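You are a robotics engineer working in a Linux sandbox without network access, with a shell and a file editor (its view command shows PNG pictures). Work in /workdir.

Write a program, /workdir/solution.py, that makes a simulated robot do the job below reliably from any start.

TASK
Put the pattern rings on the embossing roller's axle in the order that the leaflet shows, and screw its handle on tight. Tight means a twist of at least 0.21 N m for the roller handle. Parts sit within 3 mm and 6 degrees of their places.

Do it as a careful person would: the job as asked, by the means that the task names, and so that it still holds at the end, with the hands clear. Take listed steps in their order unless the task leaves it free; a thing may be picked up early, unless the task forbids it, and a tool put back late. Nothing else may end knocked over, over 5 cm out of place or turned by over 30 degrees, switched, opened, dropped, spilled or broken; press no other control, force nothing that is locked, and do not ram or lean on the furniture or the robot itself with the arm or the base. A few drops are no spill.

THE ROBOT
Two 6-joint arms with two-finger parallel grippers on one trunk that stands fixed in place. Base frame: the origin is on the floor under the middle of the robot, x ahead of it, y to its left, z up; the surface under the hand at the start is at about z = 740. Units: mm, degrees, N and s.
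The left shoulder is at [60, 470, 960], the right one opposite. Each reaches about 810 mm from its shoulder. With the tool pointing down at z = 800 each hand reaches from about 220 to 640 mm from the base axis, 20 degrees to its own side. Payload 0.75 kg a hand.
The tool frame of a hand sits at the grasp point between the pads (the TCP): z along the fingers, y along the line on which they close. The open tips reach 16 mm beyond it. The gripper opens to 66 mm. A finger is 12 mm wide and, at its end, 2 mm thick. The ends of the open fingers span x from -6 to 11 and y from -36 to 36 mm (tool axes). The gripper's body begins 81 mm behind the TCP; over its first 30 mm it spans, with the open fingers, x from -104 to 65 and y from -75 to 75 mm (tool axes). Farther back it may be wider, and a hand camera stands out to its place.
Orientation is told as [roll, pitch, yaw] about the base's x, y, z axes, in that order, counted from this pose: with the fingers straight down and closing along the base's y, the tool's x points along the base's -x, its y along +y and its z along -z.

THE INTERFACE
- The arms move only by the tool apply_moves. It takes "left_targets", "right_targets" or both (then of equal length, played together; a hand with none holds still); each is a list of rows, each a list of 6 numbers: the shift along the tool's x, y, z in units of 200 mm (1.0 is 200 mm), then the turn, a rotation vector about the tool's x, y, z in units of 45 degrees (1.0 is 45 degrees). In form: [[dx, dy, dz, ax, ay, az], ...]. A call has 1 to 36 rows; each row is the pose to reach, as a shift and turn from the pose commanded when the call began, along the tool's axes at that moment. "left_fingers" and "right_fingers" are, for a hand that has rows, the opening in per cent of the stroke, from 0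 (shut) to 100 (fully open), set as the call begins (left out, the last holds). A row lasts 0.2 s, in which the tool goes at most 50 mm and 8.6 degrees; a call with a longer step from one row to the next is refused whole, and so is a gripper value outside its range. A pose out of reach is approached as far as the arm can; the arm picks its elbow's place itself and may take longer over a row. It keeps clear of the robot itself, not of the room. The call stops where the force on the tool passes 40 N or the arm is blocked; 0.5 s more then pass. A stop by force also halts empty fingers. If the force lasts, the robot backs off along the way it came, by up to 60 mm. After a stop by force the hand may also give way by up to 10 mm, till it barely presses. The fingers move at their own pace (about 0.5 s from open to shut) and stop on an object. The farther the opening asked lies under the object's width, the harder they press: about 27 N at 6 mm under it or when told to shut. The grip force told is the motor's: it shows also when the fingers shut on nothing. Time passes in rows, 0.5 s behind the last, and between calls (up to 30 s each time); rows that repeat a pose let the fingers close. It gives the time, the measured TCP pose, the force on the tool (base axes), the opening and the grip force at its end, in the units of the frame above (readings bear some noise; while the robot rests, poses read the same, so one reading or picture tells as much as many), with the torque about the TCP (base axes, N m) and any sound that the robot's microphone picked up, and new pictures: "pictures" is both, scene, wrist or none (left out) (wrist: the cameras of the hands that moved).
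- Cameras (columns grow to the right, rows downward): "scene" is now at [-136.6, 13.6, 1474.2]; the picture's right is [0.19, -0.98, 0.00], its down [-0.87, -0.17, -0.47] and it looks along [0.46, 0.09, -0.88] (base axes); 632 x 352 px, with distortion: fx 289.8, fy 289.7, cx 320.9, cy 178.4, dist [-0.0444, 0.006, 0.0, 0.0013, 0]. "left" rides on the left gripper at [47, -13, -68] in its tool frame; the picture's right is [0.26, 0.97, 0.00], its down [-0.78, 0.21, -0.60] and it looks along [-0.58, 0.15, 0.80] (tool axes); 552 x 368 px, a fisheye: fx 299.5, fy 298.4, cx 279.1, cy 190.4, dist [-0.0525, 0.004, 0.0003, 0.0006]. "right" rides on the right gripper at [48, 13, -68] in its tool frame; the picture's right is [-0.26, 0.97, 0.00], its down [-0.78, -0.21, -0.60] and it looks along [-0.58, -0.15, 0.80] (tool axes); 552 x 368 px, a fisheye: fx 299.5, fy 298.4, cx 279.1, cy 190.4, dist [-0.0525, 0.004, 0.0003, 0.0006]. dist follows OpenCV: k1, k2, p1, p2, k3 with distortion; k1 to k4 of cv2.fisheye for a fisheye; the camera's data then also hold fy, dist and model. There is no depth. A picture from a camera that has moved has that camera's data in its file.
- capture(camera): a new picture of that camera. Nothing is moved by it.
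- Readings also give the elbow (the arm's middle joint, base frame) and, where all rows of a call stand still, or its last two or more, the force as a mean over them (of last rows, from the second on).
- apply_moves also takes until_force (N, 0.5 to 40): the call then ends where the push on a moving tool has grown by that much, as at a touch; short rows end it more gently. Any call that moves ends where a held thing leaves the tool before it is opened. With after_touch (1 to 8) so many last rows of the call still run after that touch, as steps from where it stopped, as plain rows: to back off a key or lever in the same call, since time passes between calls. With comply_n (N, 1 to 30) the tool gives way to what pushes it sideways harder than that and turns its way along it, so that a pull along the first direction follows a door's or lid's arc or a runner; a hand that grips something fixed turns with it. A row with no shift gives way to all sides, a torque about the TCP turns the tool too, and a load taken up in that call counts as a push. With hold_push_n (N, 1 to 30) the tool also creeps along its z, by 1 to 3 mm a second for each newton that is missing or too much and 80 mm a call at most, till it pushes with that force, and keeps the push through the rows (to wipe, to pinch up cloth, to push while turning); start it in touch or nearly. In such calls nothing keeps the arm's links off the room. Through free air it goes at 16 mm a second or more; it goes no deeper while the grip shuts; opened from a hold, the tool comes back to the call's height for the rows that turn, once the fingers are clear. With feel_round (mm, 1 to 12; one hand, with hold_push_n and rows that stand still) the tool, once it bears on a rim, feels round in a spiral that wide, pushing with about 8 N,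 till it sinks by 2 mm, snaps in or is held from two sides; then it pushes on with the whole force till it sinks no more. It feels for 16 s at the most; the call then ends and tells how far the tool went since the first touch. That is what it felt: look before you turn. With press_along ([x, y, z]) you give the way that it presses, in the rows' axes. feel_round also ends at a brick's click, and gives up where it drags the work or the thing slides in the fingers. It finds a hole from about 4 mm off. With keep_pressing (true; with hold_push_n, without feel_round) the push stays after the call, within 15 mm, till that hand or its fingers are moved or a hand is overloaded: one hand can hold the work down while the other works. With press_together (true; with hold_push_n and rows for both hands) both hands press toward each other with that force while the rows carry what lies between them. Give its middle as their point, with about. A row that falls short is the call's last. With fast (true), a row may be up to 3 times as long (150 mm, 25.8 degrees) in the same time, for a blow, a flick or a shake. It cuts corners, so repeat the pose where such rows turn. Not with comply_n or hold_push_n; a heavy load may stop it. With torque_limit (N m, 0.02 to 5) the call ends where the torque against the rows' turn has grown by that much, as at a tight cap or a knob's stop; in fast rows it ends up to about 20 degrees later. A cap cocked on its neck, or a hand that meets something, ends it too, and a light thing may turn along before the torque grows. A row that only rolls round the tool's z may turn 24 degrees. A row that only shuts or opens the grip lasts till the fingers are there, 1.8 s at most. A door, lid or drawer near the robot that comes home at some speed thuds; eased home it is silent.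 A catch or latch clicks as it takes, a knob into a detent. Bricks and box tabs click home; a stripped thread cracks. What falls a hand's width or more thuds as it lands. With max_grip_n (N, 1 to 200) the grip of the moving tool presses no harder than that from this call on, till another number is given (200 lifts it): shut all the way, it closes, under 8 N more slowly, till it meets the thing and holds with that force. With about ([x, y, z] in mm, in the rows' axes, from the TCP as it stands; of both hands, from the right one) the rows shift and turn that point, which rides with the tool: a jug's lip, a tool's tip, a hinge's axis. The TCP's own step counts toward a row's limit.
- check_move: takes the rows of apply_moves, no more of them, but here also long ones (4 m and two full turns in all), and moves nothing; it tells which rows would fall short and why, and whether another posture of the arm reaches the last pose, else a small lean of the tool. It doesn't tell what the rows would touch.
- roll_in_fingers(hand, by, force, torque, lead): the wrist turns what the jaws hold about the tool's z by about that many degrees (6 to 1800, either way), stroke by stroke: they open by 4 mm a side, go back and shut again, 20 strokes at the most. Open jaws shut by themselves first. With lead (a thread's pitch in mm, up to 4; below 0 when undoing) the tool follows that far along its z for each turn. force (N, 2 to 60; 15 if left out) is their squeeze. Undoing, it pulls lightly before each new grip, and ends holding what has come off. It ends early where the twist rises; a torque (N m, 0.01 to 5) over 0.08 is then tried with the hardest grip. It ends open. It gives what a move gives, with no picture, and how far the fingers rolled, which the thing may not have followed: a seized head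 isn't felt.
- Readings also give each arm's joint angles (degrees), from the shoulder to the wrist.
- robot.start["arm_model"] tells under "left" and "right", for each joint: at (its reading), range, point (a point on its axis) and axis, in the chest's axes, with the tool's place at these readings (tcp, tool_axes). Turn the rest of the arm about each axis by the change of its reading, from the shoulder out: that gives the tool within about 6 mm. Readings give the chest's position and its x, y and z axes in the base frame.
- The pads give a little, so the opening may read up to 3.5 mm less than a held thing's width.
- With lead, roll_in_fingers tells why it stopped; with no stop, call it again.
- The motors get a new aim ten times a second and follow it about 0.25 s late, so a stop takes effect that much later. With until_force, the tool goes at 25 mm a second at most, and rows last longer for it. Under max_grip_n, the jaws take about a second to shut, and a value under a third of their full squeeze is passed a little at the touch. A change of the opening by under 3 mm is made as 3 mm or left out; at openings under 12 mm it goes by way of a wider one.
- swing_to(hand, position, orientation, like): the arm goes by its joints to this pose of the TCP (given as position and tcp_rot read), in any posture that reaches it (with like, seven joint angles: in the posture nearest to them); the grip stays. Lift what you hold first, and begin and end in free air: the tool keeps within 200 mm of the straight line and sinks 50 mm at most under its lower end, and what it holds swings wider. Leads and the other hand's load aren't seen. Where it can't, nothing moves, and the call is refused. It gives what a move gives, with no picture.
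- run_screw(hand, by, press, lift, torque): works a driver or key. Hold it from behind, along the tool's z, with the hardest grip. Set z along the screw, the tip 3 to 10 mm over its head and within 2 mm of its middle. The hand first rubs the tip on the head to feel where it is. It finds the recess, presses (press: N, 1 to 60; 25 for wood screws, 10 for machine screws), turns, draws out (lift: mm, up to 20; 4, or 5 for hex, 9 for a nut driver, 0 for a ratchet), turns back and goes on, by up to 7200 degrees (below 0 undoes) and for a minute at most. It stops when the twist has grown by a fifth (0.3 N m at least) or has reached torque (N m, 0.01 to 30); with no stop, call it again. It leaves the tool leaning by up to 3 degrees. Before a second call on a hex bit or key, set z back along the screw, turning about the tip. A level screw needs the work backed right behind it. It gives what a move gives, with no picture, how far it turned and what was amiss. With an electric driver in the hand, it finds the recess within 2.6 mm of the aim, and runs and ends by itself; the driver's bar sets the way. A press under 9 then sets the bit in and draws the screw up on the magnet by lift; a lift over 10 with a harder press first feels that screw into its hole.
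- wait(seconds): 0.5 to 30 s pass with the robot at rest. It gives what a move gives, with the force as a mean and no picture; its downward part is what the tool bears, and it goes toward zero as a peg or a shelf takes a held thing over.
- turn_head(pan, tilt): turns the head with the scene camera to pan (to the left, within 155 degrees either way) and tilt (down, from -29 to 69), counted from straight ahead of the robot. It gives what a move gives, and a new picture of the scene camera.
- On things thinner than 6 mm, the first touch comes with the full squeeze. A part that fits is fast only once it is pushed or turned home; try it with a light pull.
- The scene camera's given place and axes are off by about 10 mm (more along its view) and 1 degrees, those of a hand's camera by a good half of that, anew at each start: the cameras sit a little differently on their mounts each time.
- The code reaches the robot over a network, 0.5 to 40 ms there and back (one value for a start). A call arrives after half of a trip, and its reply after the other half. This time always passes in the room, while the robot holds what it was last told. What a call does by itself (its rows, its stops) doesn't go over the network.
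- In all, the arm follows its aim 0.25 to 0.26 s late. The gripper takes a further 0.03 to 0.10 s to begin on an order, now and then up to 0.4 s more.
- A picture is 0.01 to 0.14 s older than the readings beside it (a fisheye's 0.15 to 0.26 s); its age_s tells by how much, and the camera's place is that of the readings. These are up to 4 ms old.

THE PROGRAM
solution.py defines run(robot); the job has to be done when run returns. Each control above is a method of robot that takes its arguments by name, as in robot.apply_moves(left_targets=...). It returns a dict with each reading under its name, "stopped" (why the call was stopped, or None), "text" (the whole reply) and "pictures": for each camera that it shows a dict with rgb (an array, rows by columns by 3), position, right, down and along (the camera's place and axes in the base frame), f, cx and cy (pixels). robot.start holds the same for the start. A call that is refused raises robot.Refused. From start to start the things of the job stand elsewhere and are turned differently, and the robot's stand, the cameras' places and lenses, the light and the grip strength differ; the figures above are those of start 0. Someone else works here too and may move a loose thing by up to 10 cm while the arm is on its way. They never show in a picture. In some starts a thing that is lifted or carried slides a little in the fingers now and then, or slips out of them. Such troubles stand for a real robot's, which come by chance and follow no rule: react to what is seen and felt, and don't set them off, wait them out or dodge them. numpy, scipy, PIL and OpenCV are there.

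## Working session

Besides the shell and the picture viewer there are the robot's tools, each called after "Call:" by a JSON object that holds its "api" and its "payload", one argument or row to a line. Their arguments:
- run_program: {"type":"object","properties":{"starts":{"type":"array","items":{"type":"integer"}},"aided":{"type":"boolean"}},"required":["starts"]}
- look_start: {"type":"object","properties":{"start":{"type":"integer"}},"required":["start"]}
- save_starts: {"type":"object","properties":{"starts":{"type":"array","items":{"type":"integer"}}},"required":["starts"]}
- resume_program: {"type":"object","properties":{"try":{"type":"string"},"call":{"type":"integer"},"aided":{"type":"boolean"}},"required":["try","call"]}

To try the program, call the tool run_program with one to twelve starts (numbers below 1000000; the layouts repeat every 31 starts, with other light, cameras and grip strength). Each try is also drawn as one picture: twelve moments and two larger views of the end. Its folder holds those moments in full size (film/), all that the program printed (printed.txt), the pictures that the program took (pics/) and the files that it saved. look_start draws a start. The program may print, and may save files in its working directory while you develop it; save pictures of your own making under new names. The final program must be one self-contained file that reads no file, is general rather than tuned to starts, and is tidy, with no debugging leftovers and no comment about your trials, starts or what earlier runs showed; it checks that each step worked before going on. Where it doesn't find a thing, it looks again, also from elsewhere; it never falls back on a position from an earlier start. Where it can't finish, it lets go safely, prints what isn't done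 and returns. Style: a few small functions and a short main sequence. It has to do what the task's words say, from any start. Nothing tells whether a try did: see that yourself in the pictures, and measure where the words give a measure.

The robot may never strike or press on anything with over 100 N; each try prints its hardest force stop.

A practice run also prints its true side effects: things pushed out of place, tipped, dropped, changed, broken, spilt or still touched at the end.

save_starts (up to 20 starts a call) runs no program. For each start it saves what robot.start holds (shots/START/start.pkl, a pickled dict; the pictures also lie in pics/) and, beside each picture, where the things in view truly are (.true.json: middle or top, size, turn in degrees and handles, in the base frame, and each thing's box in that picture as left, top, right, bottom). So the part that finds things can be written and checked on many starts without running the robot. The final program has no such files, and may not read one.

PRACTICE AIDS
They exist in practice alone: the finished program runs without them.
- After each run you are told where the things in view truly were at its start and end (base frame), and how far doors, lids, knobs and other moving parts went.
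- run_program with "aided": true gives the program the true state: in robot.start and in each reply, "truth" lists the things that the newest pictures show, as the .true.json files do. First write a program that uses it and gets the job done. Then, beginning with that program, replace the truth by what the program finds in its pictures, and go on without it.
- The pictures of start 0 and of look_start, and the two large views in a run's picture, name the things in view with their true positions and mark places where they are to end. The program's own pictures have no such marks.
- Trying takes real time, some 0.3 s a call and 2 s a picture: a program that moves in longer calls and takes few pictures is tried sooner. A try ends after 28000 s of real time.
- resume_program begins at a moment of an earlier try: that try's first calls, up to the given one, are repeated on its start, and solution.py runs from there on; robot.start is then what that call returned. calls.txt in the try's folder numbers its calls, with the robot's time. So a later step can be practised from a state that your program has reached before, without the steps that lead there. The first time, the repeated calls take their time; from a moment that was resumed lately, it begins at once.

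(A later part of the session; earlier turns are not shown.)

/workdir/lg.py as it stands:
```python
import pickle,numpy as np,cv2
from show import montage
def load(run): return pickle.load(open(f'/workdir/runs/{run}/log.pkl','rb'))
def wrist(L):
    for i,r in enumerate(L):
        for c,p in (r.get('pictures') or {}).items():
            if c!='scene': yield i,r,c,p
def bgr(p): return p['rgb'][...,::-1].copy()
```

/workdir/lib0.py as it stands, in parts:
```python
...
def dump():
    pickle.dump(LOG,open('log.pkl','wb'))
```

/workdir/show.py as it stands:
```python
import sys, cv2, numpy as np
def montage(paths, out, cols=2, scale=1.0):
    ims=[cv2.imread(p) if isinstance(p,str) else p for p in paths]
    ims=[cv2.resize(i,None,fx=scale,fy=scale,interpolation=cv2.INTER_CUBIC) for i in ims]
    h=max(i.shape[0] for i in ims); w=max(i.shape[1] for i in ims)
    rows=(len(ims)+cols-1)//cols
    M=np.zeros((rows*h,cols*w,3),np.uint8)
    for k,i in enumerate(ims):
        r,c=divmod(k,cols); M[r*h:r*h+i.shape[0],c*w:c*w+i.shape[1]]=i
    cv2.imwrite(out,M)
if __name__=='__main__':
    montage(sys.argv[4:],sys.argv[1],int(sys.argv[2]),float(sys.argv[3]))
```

View /workdir/v/a.png

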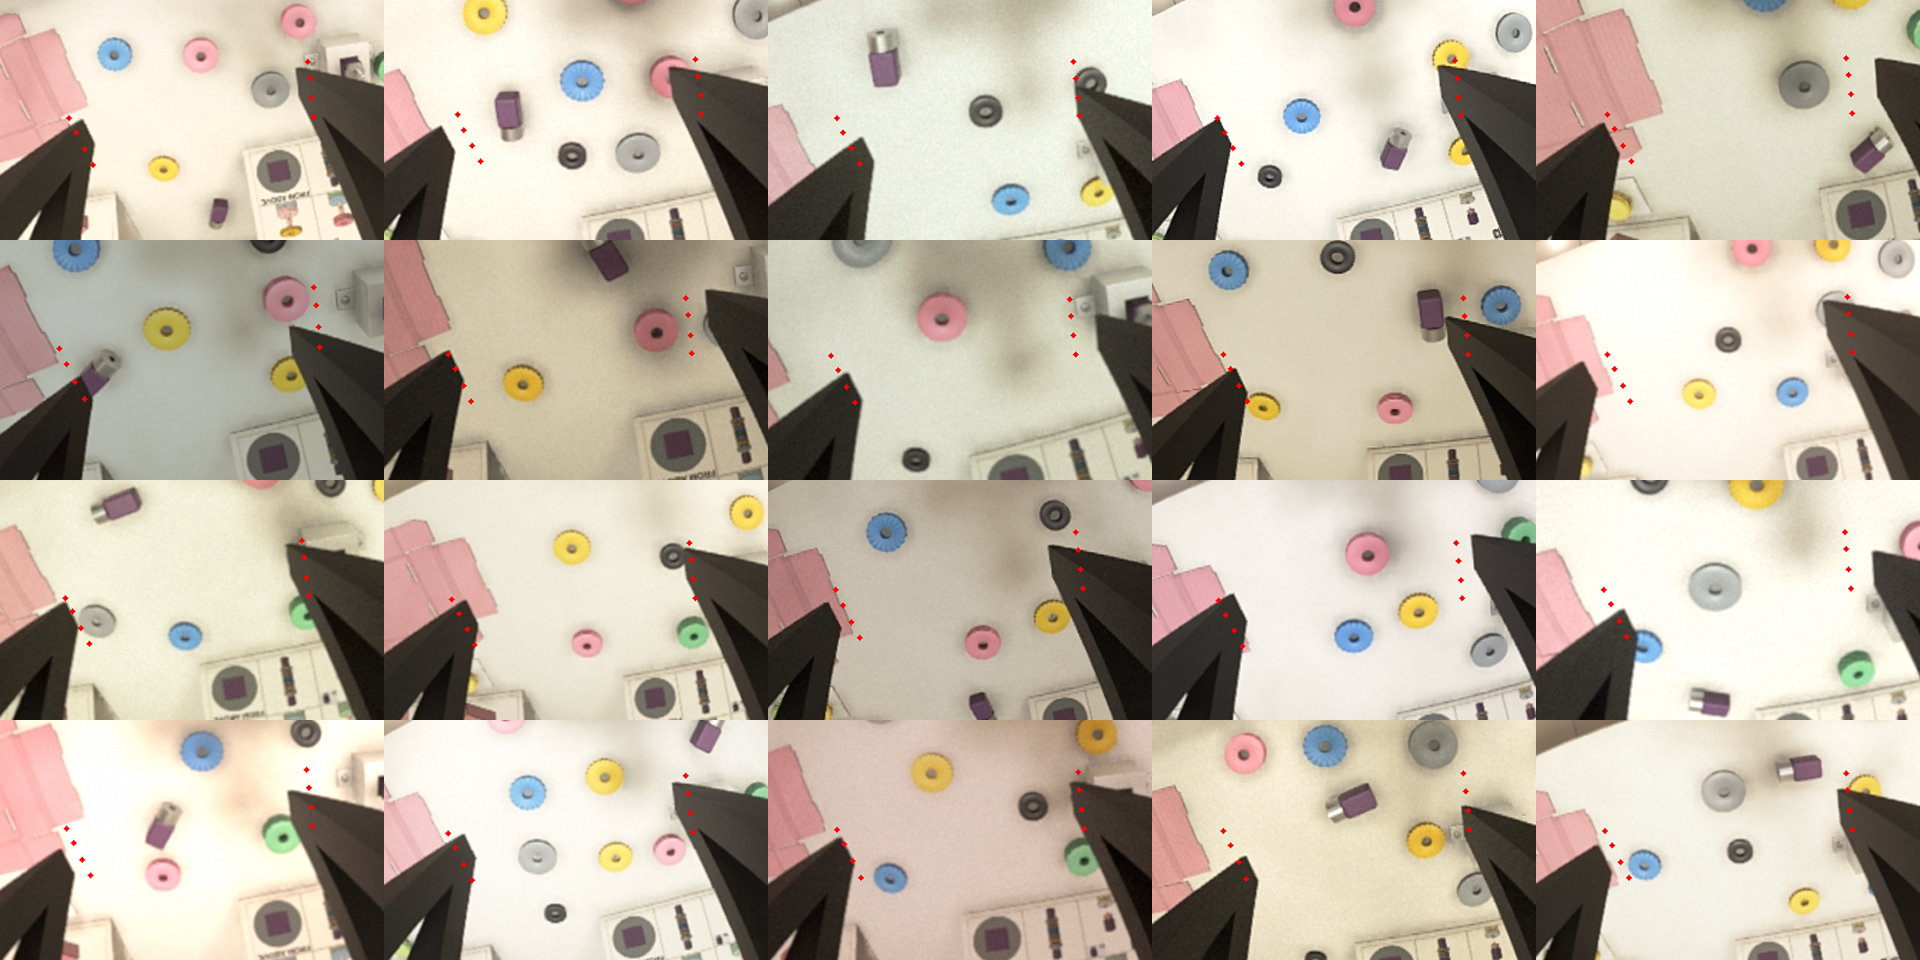

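```bash
cd /workdir; cat > vis1.py <<'EOF'
import numpy as np, cv2
from scipy.spatial.transform import Rotation
from scipy import ndimage
TABLE=740.
UP=np.array([0,0,1.])
RINGS={'grey':(28.,9.),'black':(18.,10.),'yellow':(24.3,9.),'pink':(24.,15.),'blue':(24.2,10.),'green':(23.8,22.)}
NAME={'guide':'grey','spacer':'black','fluted':'yellow','ribbed':'pink','beaded':'blue','quilted':'green'}
def spin(v): return Rotation.from_rotvec(v,degrees=True).as_matrix()
def unit(v): return v/(np.linalg.norm(v,axis=-1,keepdims=True)+1e-12)
class View:
    def __init__(s,pic,place=None,axes=None):
        s.pic=pic; s.rgb=pic['rgb'].astype(np.float32)
        s.place=np.array(pic['position'],float) if place is None else place
        s.axes=Rotation.from_matrix(np.array([pic['right'],pic['down'],pic['along']]).T).as_matrix() if axes is None else axes
        s.log=cv2.GaussianBlur(np.log(s.rgb+25),(0,0),.7)
    def pixels(s,P):
        x,y,z=np.moveaxis((P-s.place)@s.axes,-1,0); p=s.pic; k=p['dist']; r=np.hypot(x,y)+1e-9
        t=np.arctan2(r,z) if p['model']=='fisheye' else r/np.maximum(z,1e-3)
        g=t*(1+k[0]*t**2+k[1]*t**4+(k[2]*t**6+k[3]*t**8 if p['model']=='fisheye' else 0))/r
        return np.stack([p['f']*g*x+p['cx'],p['fy']*g*y+p['cy']],-1)
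    def sample(s,im,uv):
        uv=uv.astype(np.float32); return cv2.remap(im,uv[...,0],uv[...,1],cv2.INTER_LINEAR,borderMode=cv2.BORDER_REPLICATE)
    def inside(s,uv,m=2):
        h,w=s.rgb.shape[:2]; return (uv[...,0]>m)&(uv[...,0]<w-1-m)&(uv[...,1]>m)&(uv[...,1]<h-1-m)
def circle(c,axis,r,n=64):
    a=unit(np.cross(axis,[0.3,1,0.1])); b=np.cross(axis,a); t=np.linspace(0,2*np.pi,n,endpoint=False)[:,None]
    out=np.cos(t)*a+np.sin(t)*b
    return c+r*out,np.cross(axis,out),out
def ring_outline(view,kind,c,axis):
    r,h=RINGS[kind]
    top,T,out=circle(c+axis*h/2,axis,r); near=np.sum((view.place-top)*out,1)>.15*np.linalg.norm(view.place-c)
    hole,Th,oh=circle(c+axis*h/2,axis,6.5,24)
    return np.r_[top,top-axis*h,hole],np.r_[T,T,Th],np.r_[np.ones(len(top),bool),near,oh@(view.place-c)>0]
def fit(view,outline,x,sigma,widths=(8,5,3,2,2),dbg=None):
    x0=np.array(x,float); x=x0.copy(); sigma=np.array(sigma,float)
    for w in widths:
        P,T,use=outline(x); uv=view.pixels(P); t=unit(view.pixels(P+.2*T)-uv); n=t[:,::-1]*[1,-1]
        use=use&view.inside(uv,w+1)
        s=np.arange(-w-1,w+1.1,.5)
        prof=np.mean([view.sample(view.log,uv[:,None]+s[:,None]*n[:,None]+d*t[:,None]) for d in(-1.5,0,1.5)],0)
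        d=prof[:,2:]-prof[:,:-2]; g=np.sqrt(np.sum(d**2,2)+4*np.sum((d-d.mean(2,keepdims=True))**2,2)); s=s[1:-1]
        peak=(g[:,1:-1]>=g[:,2:])&(g[:,1:-1]>=g[:,:-2])
        k=1+np.argmax(peak*np.minimum(g[:,1:-1],.1+.2*g[:,1:-1])*np.exp(-.5*(s[1:-1]/w)**2),1); i=np.arange(len(k))
        a,b,c=g[i,k-1],g[i,k],g[i,k+1]; off=s[k]+.25*np.clip((a-c)/(a-2*b+c-1e-9),-2,2)
        q=use*peak[i,k-1]*b**2/(b**2+.035**2)
        J=np.stack([np.sum((view.pixels(outline(x+e)[0])-uv)*n,1)/.05 for e in np.eye(len(x))*.05],1)
        dx=np.zeros(len(x))
        for sc in (w,w/2,w/3,w/3):
            W=q/(1+((off-J@dx)/max(sc,.7))**2)
            H=J.T@(W[:,None]*J)+np.diag(sigma**-2); dx=np.linalg.solve(H,J.T@(W*off)+(x0-x)/sigma**2)
        x=x+dx
    if dbg is not None:
        for u,nn,o,ww,us in zip(uv,n,off,W,use):
            if us: dbg.append((u,u+nn*o,ww))
    return x,W.sum()/max(use.sum(),1),use.sum()
def fit_ring(view,kind,c,axis=UP,sig=(20,20,20,4,4),dbg=None):
    a=unit(np.cross(axis,[0.3,1,0.1])); b=np.cross(axis,a)
    ax=lambda x:spin(a*x[3]+b*x[4])@axis
    x,q,n=fit(view,lambda x:ring_outline(view,kind,x[:3],ax(x)),np.r_[c,0,0],sig,dbg=dbg)
    return x[:3],ax(x),q
def plan(view,centre,half,z,step):
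    gx,gy=np.meshgrid(np.arange(-half[0],half[0]+.1,step),np.arange(-half[1],half[1]+.1,step),indexing='ij')
    P=np.stack([gx+centre[0],gy+centre[1],gx*0+z],-1); uv=view.pixels(P)
    return P,view.sample(view.log,uv),view.inside(uv)
def round_scores(im,ok,radii):
    im=im+1.5*(im-im.mean(2,keepdims=True)); im=cv2.GaussianBlur(im,(0,0),.8)
    g=np.gradient(im,axis=0)+1j*np.gradient(im,axis=1)
    Z=(g**2).sum(2)/((abs(g)**2).sum(2)+.04**2)*ok; out=[]
    for r in radii:
        n=int(r+3); k=np.add.outer(np.arange(-n,n+1),1j*np.arange(-n,n+1)); w=np.exp(-.5*((abs(k)-r)/.8)**2); K=w/w.sum()*(k/(abs(k)+1e-9))**2
        out.append(cv2.filter2D(Z.real,-1,K.real,borderType=0)+cv2.filter2D(Z.imag,-1,K.imag,borderType=0))
    return np.array(out)
def near_ring(view,kind,c,half=40):
    r,h=RINGS[kind]; step=max(1.,np.linalg.norm(c-view.place)/200)
    P,im,ok=plan(view,c,(half+35,half+35),TABLE+h,step); sc=np.exp(np.linspace(-.24,.24,13))
    S=round_scores(im,ok,r*sc/step); S[:,np.linalg.norm(P[...,:2]-c[:2],axis=2)>half]=0
    k,i,j=np.unravel_index(S.argmax(),S.shape)
    return view.place+(P[i,j]-view.place)/sc[k]-UP*h/2,S.max()
def draw(view,dbg,z=3):
    im=cv2.resize(view.pic['rgb'][...,::-1],None,fx=z,fy=z,interpolation=cv2.INTER_CUBIC)
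    for u,e,w in dbg:
        cv2.circle(im,tuple(((u+.5)*z).astype(int)),1,(255,0,0),-1); cv2.circle(im,tuple(((e+.5)*z).astype(int)),1,(0,int(255*min(w,1)),int(255*(1-min(w,1)))),-1)
    return im
EOF
cat > an3.py <<'EOF'
from lg import *; from vis1 import *; from kin import *; from lib0 import rot,rpy
import sys
ALL={}; ims=[]
for run in sys.argv[1:]:
    L=load(run); rings=[t for t in L[0]['truth'] if t['name'].endswith(' ring')]
    for i,r,c,p in wrist(L):
        v=View(p)
        for t in rings:
            if run.endswith('16') and t['centre'][:2]==[403,-269] and i>16: continue
            kind=NAME[t['name'].split()[0]]; c0=np.r_[t['centre'][:2],740+RINGS[kind][1]/2]
            d=np.linalg.norm(c0-v.place)
            if d>380 or ((c0-v.place)@v.axes)[2]<20 or not v.inside(v.pixels(c0),15): continue
            if (v.place[2]-750)/d<.3: continue
            c1,s=near_ring(v,kind,c0,35)
            dbg=[]; c2,ax,q=fit_ring(v,kind,c1,dbg=dbg)
            if q>.6 and s>.4: ALL.setdefault((run,c),[]).append((i,r,p,kind,c0,(c2-v.place)@v.axes,ax@v.axes,q,s))
            if d<135:
                im=draw(v,dbg,2); u=(v.pixels(c2)*2).astype(int); im=cv2.copyMakeBorder(im,300,300,300,300,0)[u[1]+300-130:u[1]+300+130,u[0]+300-170:u[0]+300+170].copy()
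                cv2.putText(im,f'{s:.2f} {q:.2f} {(c2-c0).round()} {np.degrees(ax[:2]).round(1)}',(3,15),0,.42,(0,0,255),1); ims.append(im)
pickle.dump(ALL,open('v/obs.pkl','wb')); print(len(ims),{k:len(v) for k,v in ALL.items()})
montage(ims[:30],'v/a.png',6,.93)
EOF
time python3 an3.py 007_start5 007_start6 007_start13 007_start16 007_start12
```

```text
39 {('007_start5', 'right'): 14, ('007_start5', 'left'): 14, ('007_start6', 'right'): 20, ('007_start6', 'left'): 23, ('007_start13', 'left'): 16, ('007_start13', 'right'): 10, ('007_start16', 'left'): 14, ('007_start16', 'right'): 14, ('007_start12', 'left'): 17, ('007_start12', 'right'): 17}
real	0m11.787s
user	0m11.588s
sys	0m0.254s
```

View /workdir/v/a.png

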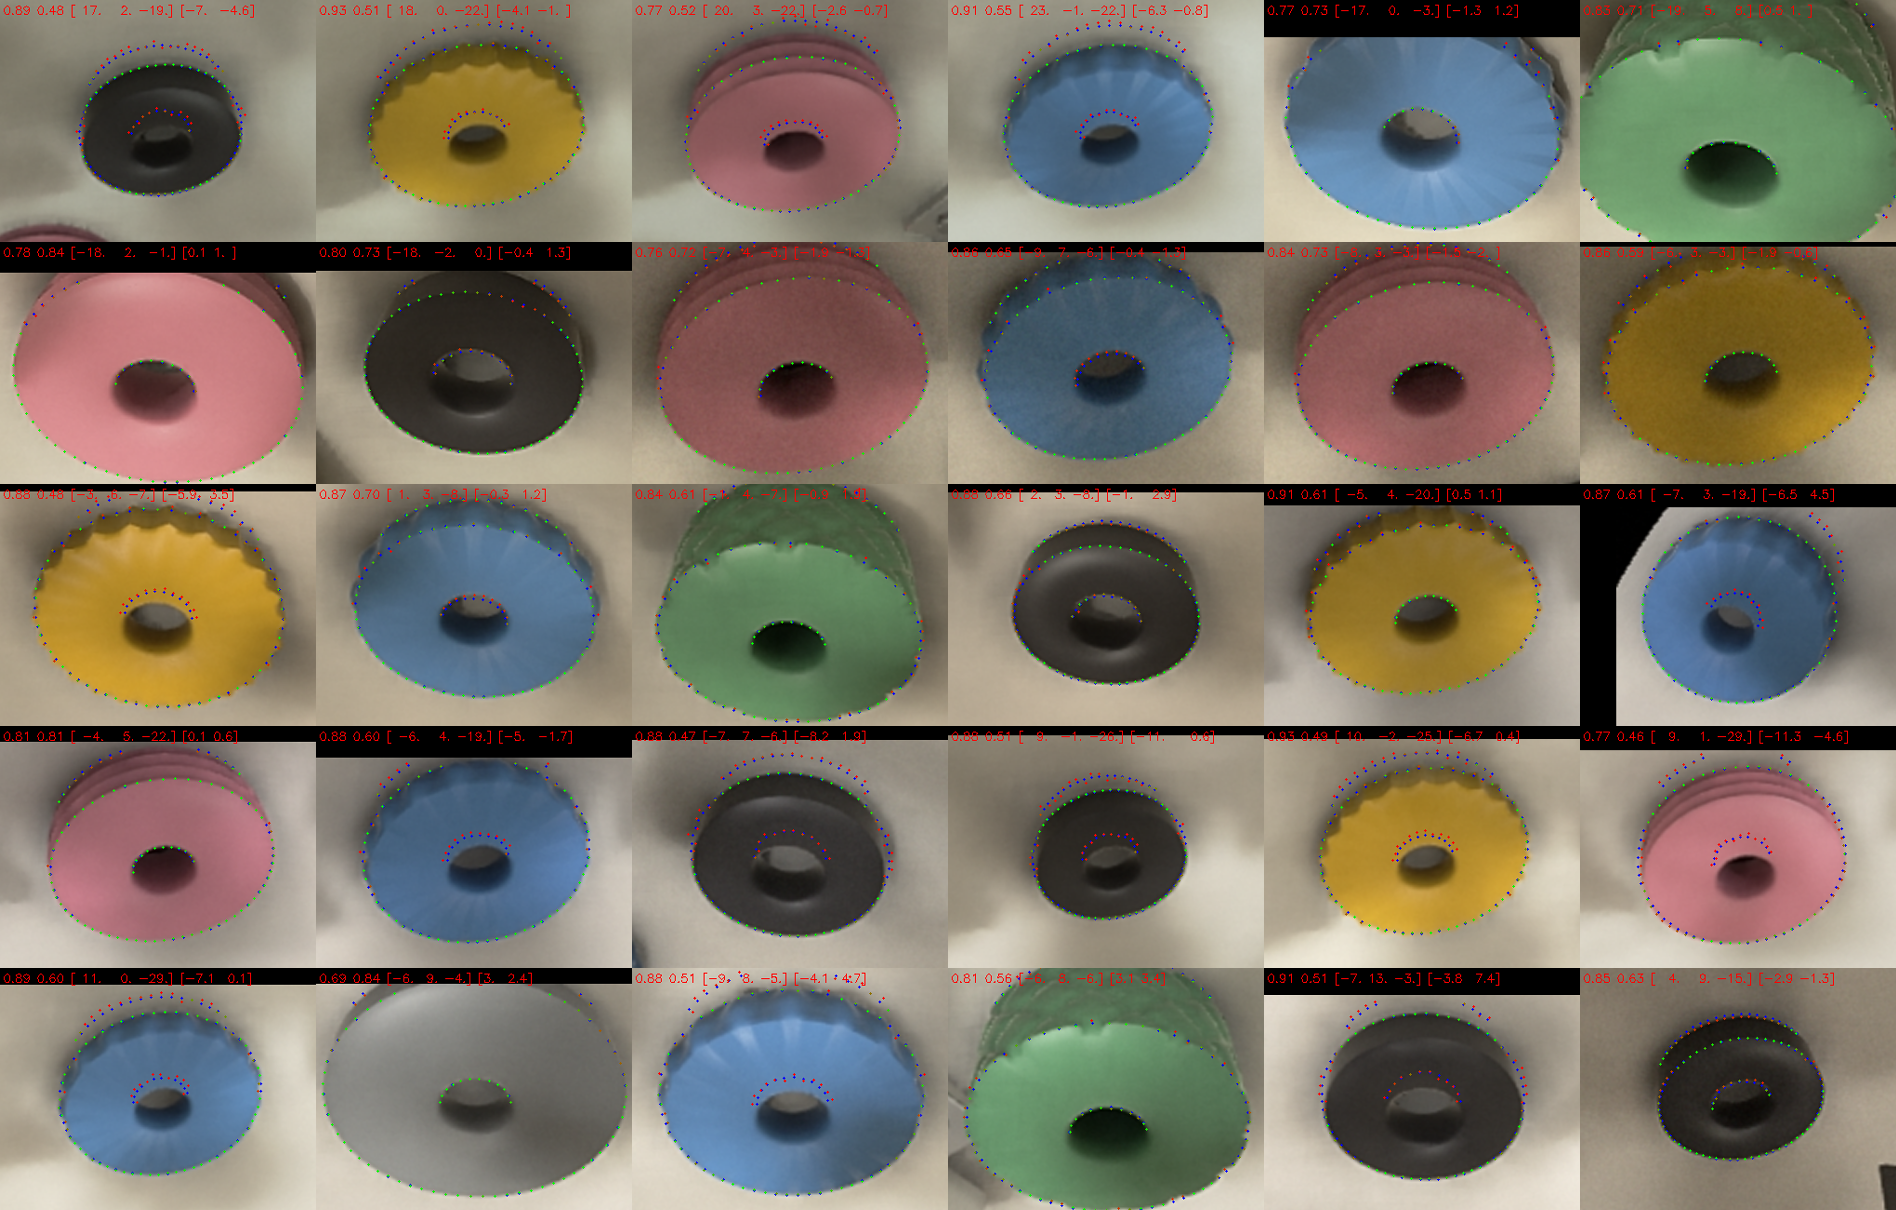

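```bash
cd /workdir; cat >> vis1.py <<'EOF'
def match(view,centre,frame,half,step,outlines):
    """scores of outlines (placed about centre) slid over the plane centre + frame[:2]"""
    ks=[]
    for P,T,use in outlines:
        hit=lambda Q:((view.place-centre+(Q-view.place)*(((centre-view.place)@frame[2])/((Q-view.place)@frame[2]))[:,None])@frame[:2].T/step)@[1,1j]
        a=hit(P[use]); t=hit(P[use]+.2*T[use])-a; ks.append((a,-(t/abs(t))**2))
    n=int(max(max(abs(a.real).max(),abs(a.imag).max()) for a,_ in ks))+4
    gi,gj=np.meshgrid(*[np.arange(-int(h/step)-n,int(h/step)+n+1)*step for h in half],indexing='ij')
    P=centre+gi[...,None]*frame[0]+gj[...,None]*frame[1]; uv=view.pixels(P)
    im=view.sample(view.log,uv); im=cv2.GaussianBlur(im+1.5*(im-im.mean(2,keepdims=True)),(0,0),.7)
    g=np.gradient(im,axis=0)+1j*np.gradient(im,axis=1)
    Z=(g**2).sum(2)/((abs(g)**2).sum(2)+.04**2)*view.inside(uv)
    Z=cv2.GaussianBlur(np.dstack([Z.real,Z.imag]).astype(np.float32),(0,0),.7); S=[]
    for a,o in ks:
        K=np.zeros((2*n+1,2*n+1),complex); np.add.at(K,(np.round(a.real).astype(int)+n,np.round(a.imag).astype(int)+n),o/len(o))
        S.append((cv2.filter2D(Z[...,0],-1,K.real)+cv2.filter2D(Z[...,1],-1,K.imag))[n:-n,n:-n])
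    return P[n:-n,n:-n],np.array(S)
def near_ring(view,kind,c,half=40,axis=UP,tilts=(-5,0,5),zoom=.24):
    d=c-view.place; step=max(.8,np.linalg.norm(d)/180); side=unit(np.cross(axis,d))
    V=[(k,spin(side*t)@axis) for k in np.exp(np.arange(-zoom,zoom+.01,.04)) for t in tilts]
    P,S=match(view,c,np.array([side,np.cross(axis,side),axis]),(half,half),step,[ring_outline(view,kind,view.place+d*k,a) for k,a in V])
    v,i,j=np.unravel_index(S.argmax(),S.shape)
    return view.place+(P[i,j]-view.place)*V[v][0],V[v][1],S.max()
EOF
sed -i 's/c1,s=near_ring(v,kind,c0,35)/c1,a1,s=near_ring(v,kind,c0,35)/; s/fit_ring(v,kind,c1,dbg=dbg)/fit_ring(v,kind,c1,a1,dbg=dbg)/' an3.py; sed -i 's/widths=(8,5,3,2,2)/widths=(5,3,2,2)/' vis1.py
time python3 an3.py 007_start5 007_start6 007_start13 007_start16 007_start12
```

```text
39 {('007_start5', 'right'): 20, ('007_start5', 'left'): 16, ('007_start6', 'right'): 19, ('007_start6', 'left'): 24, ('007_start13', 'left'): 20, ('007_start13', 'right'): 14, ('007_start16', 'left'): 13, ('007_start16', 'right'): 13, ('007_start12', 'left'): 19, ('007_start12', 'right'): 17}
real	0m39.839s
user	0m39.631s
sys	0m0.216s
```

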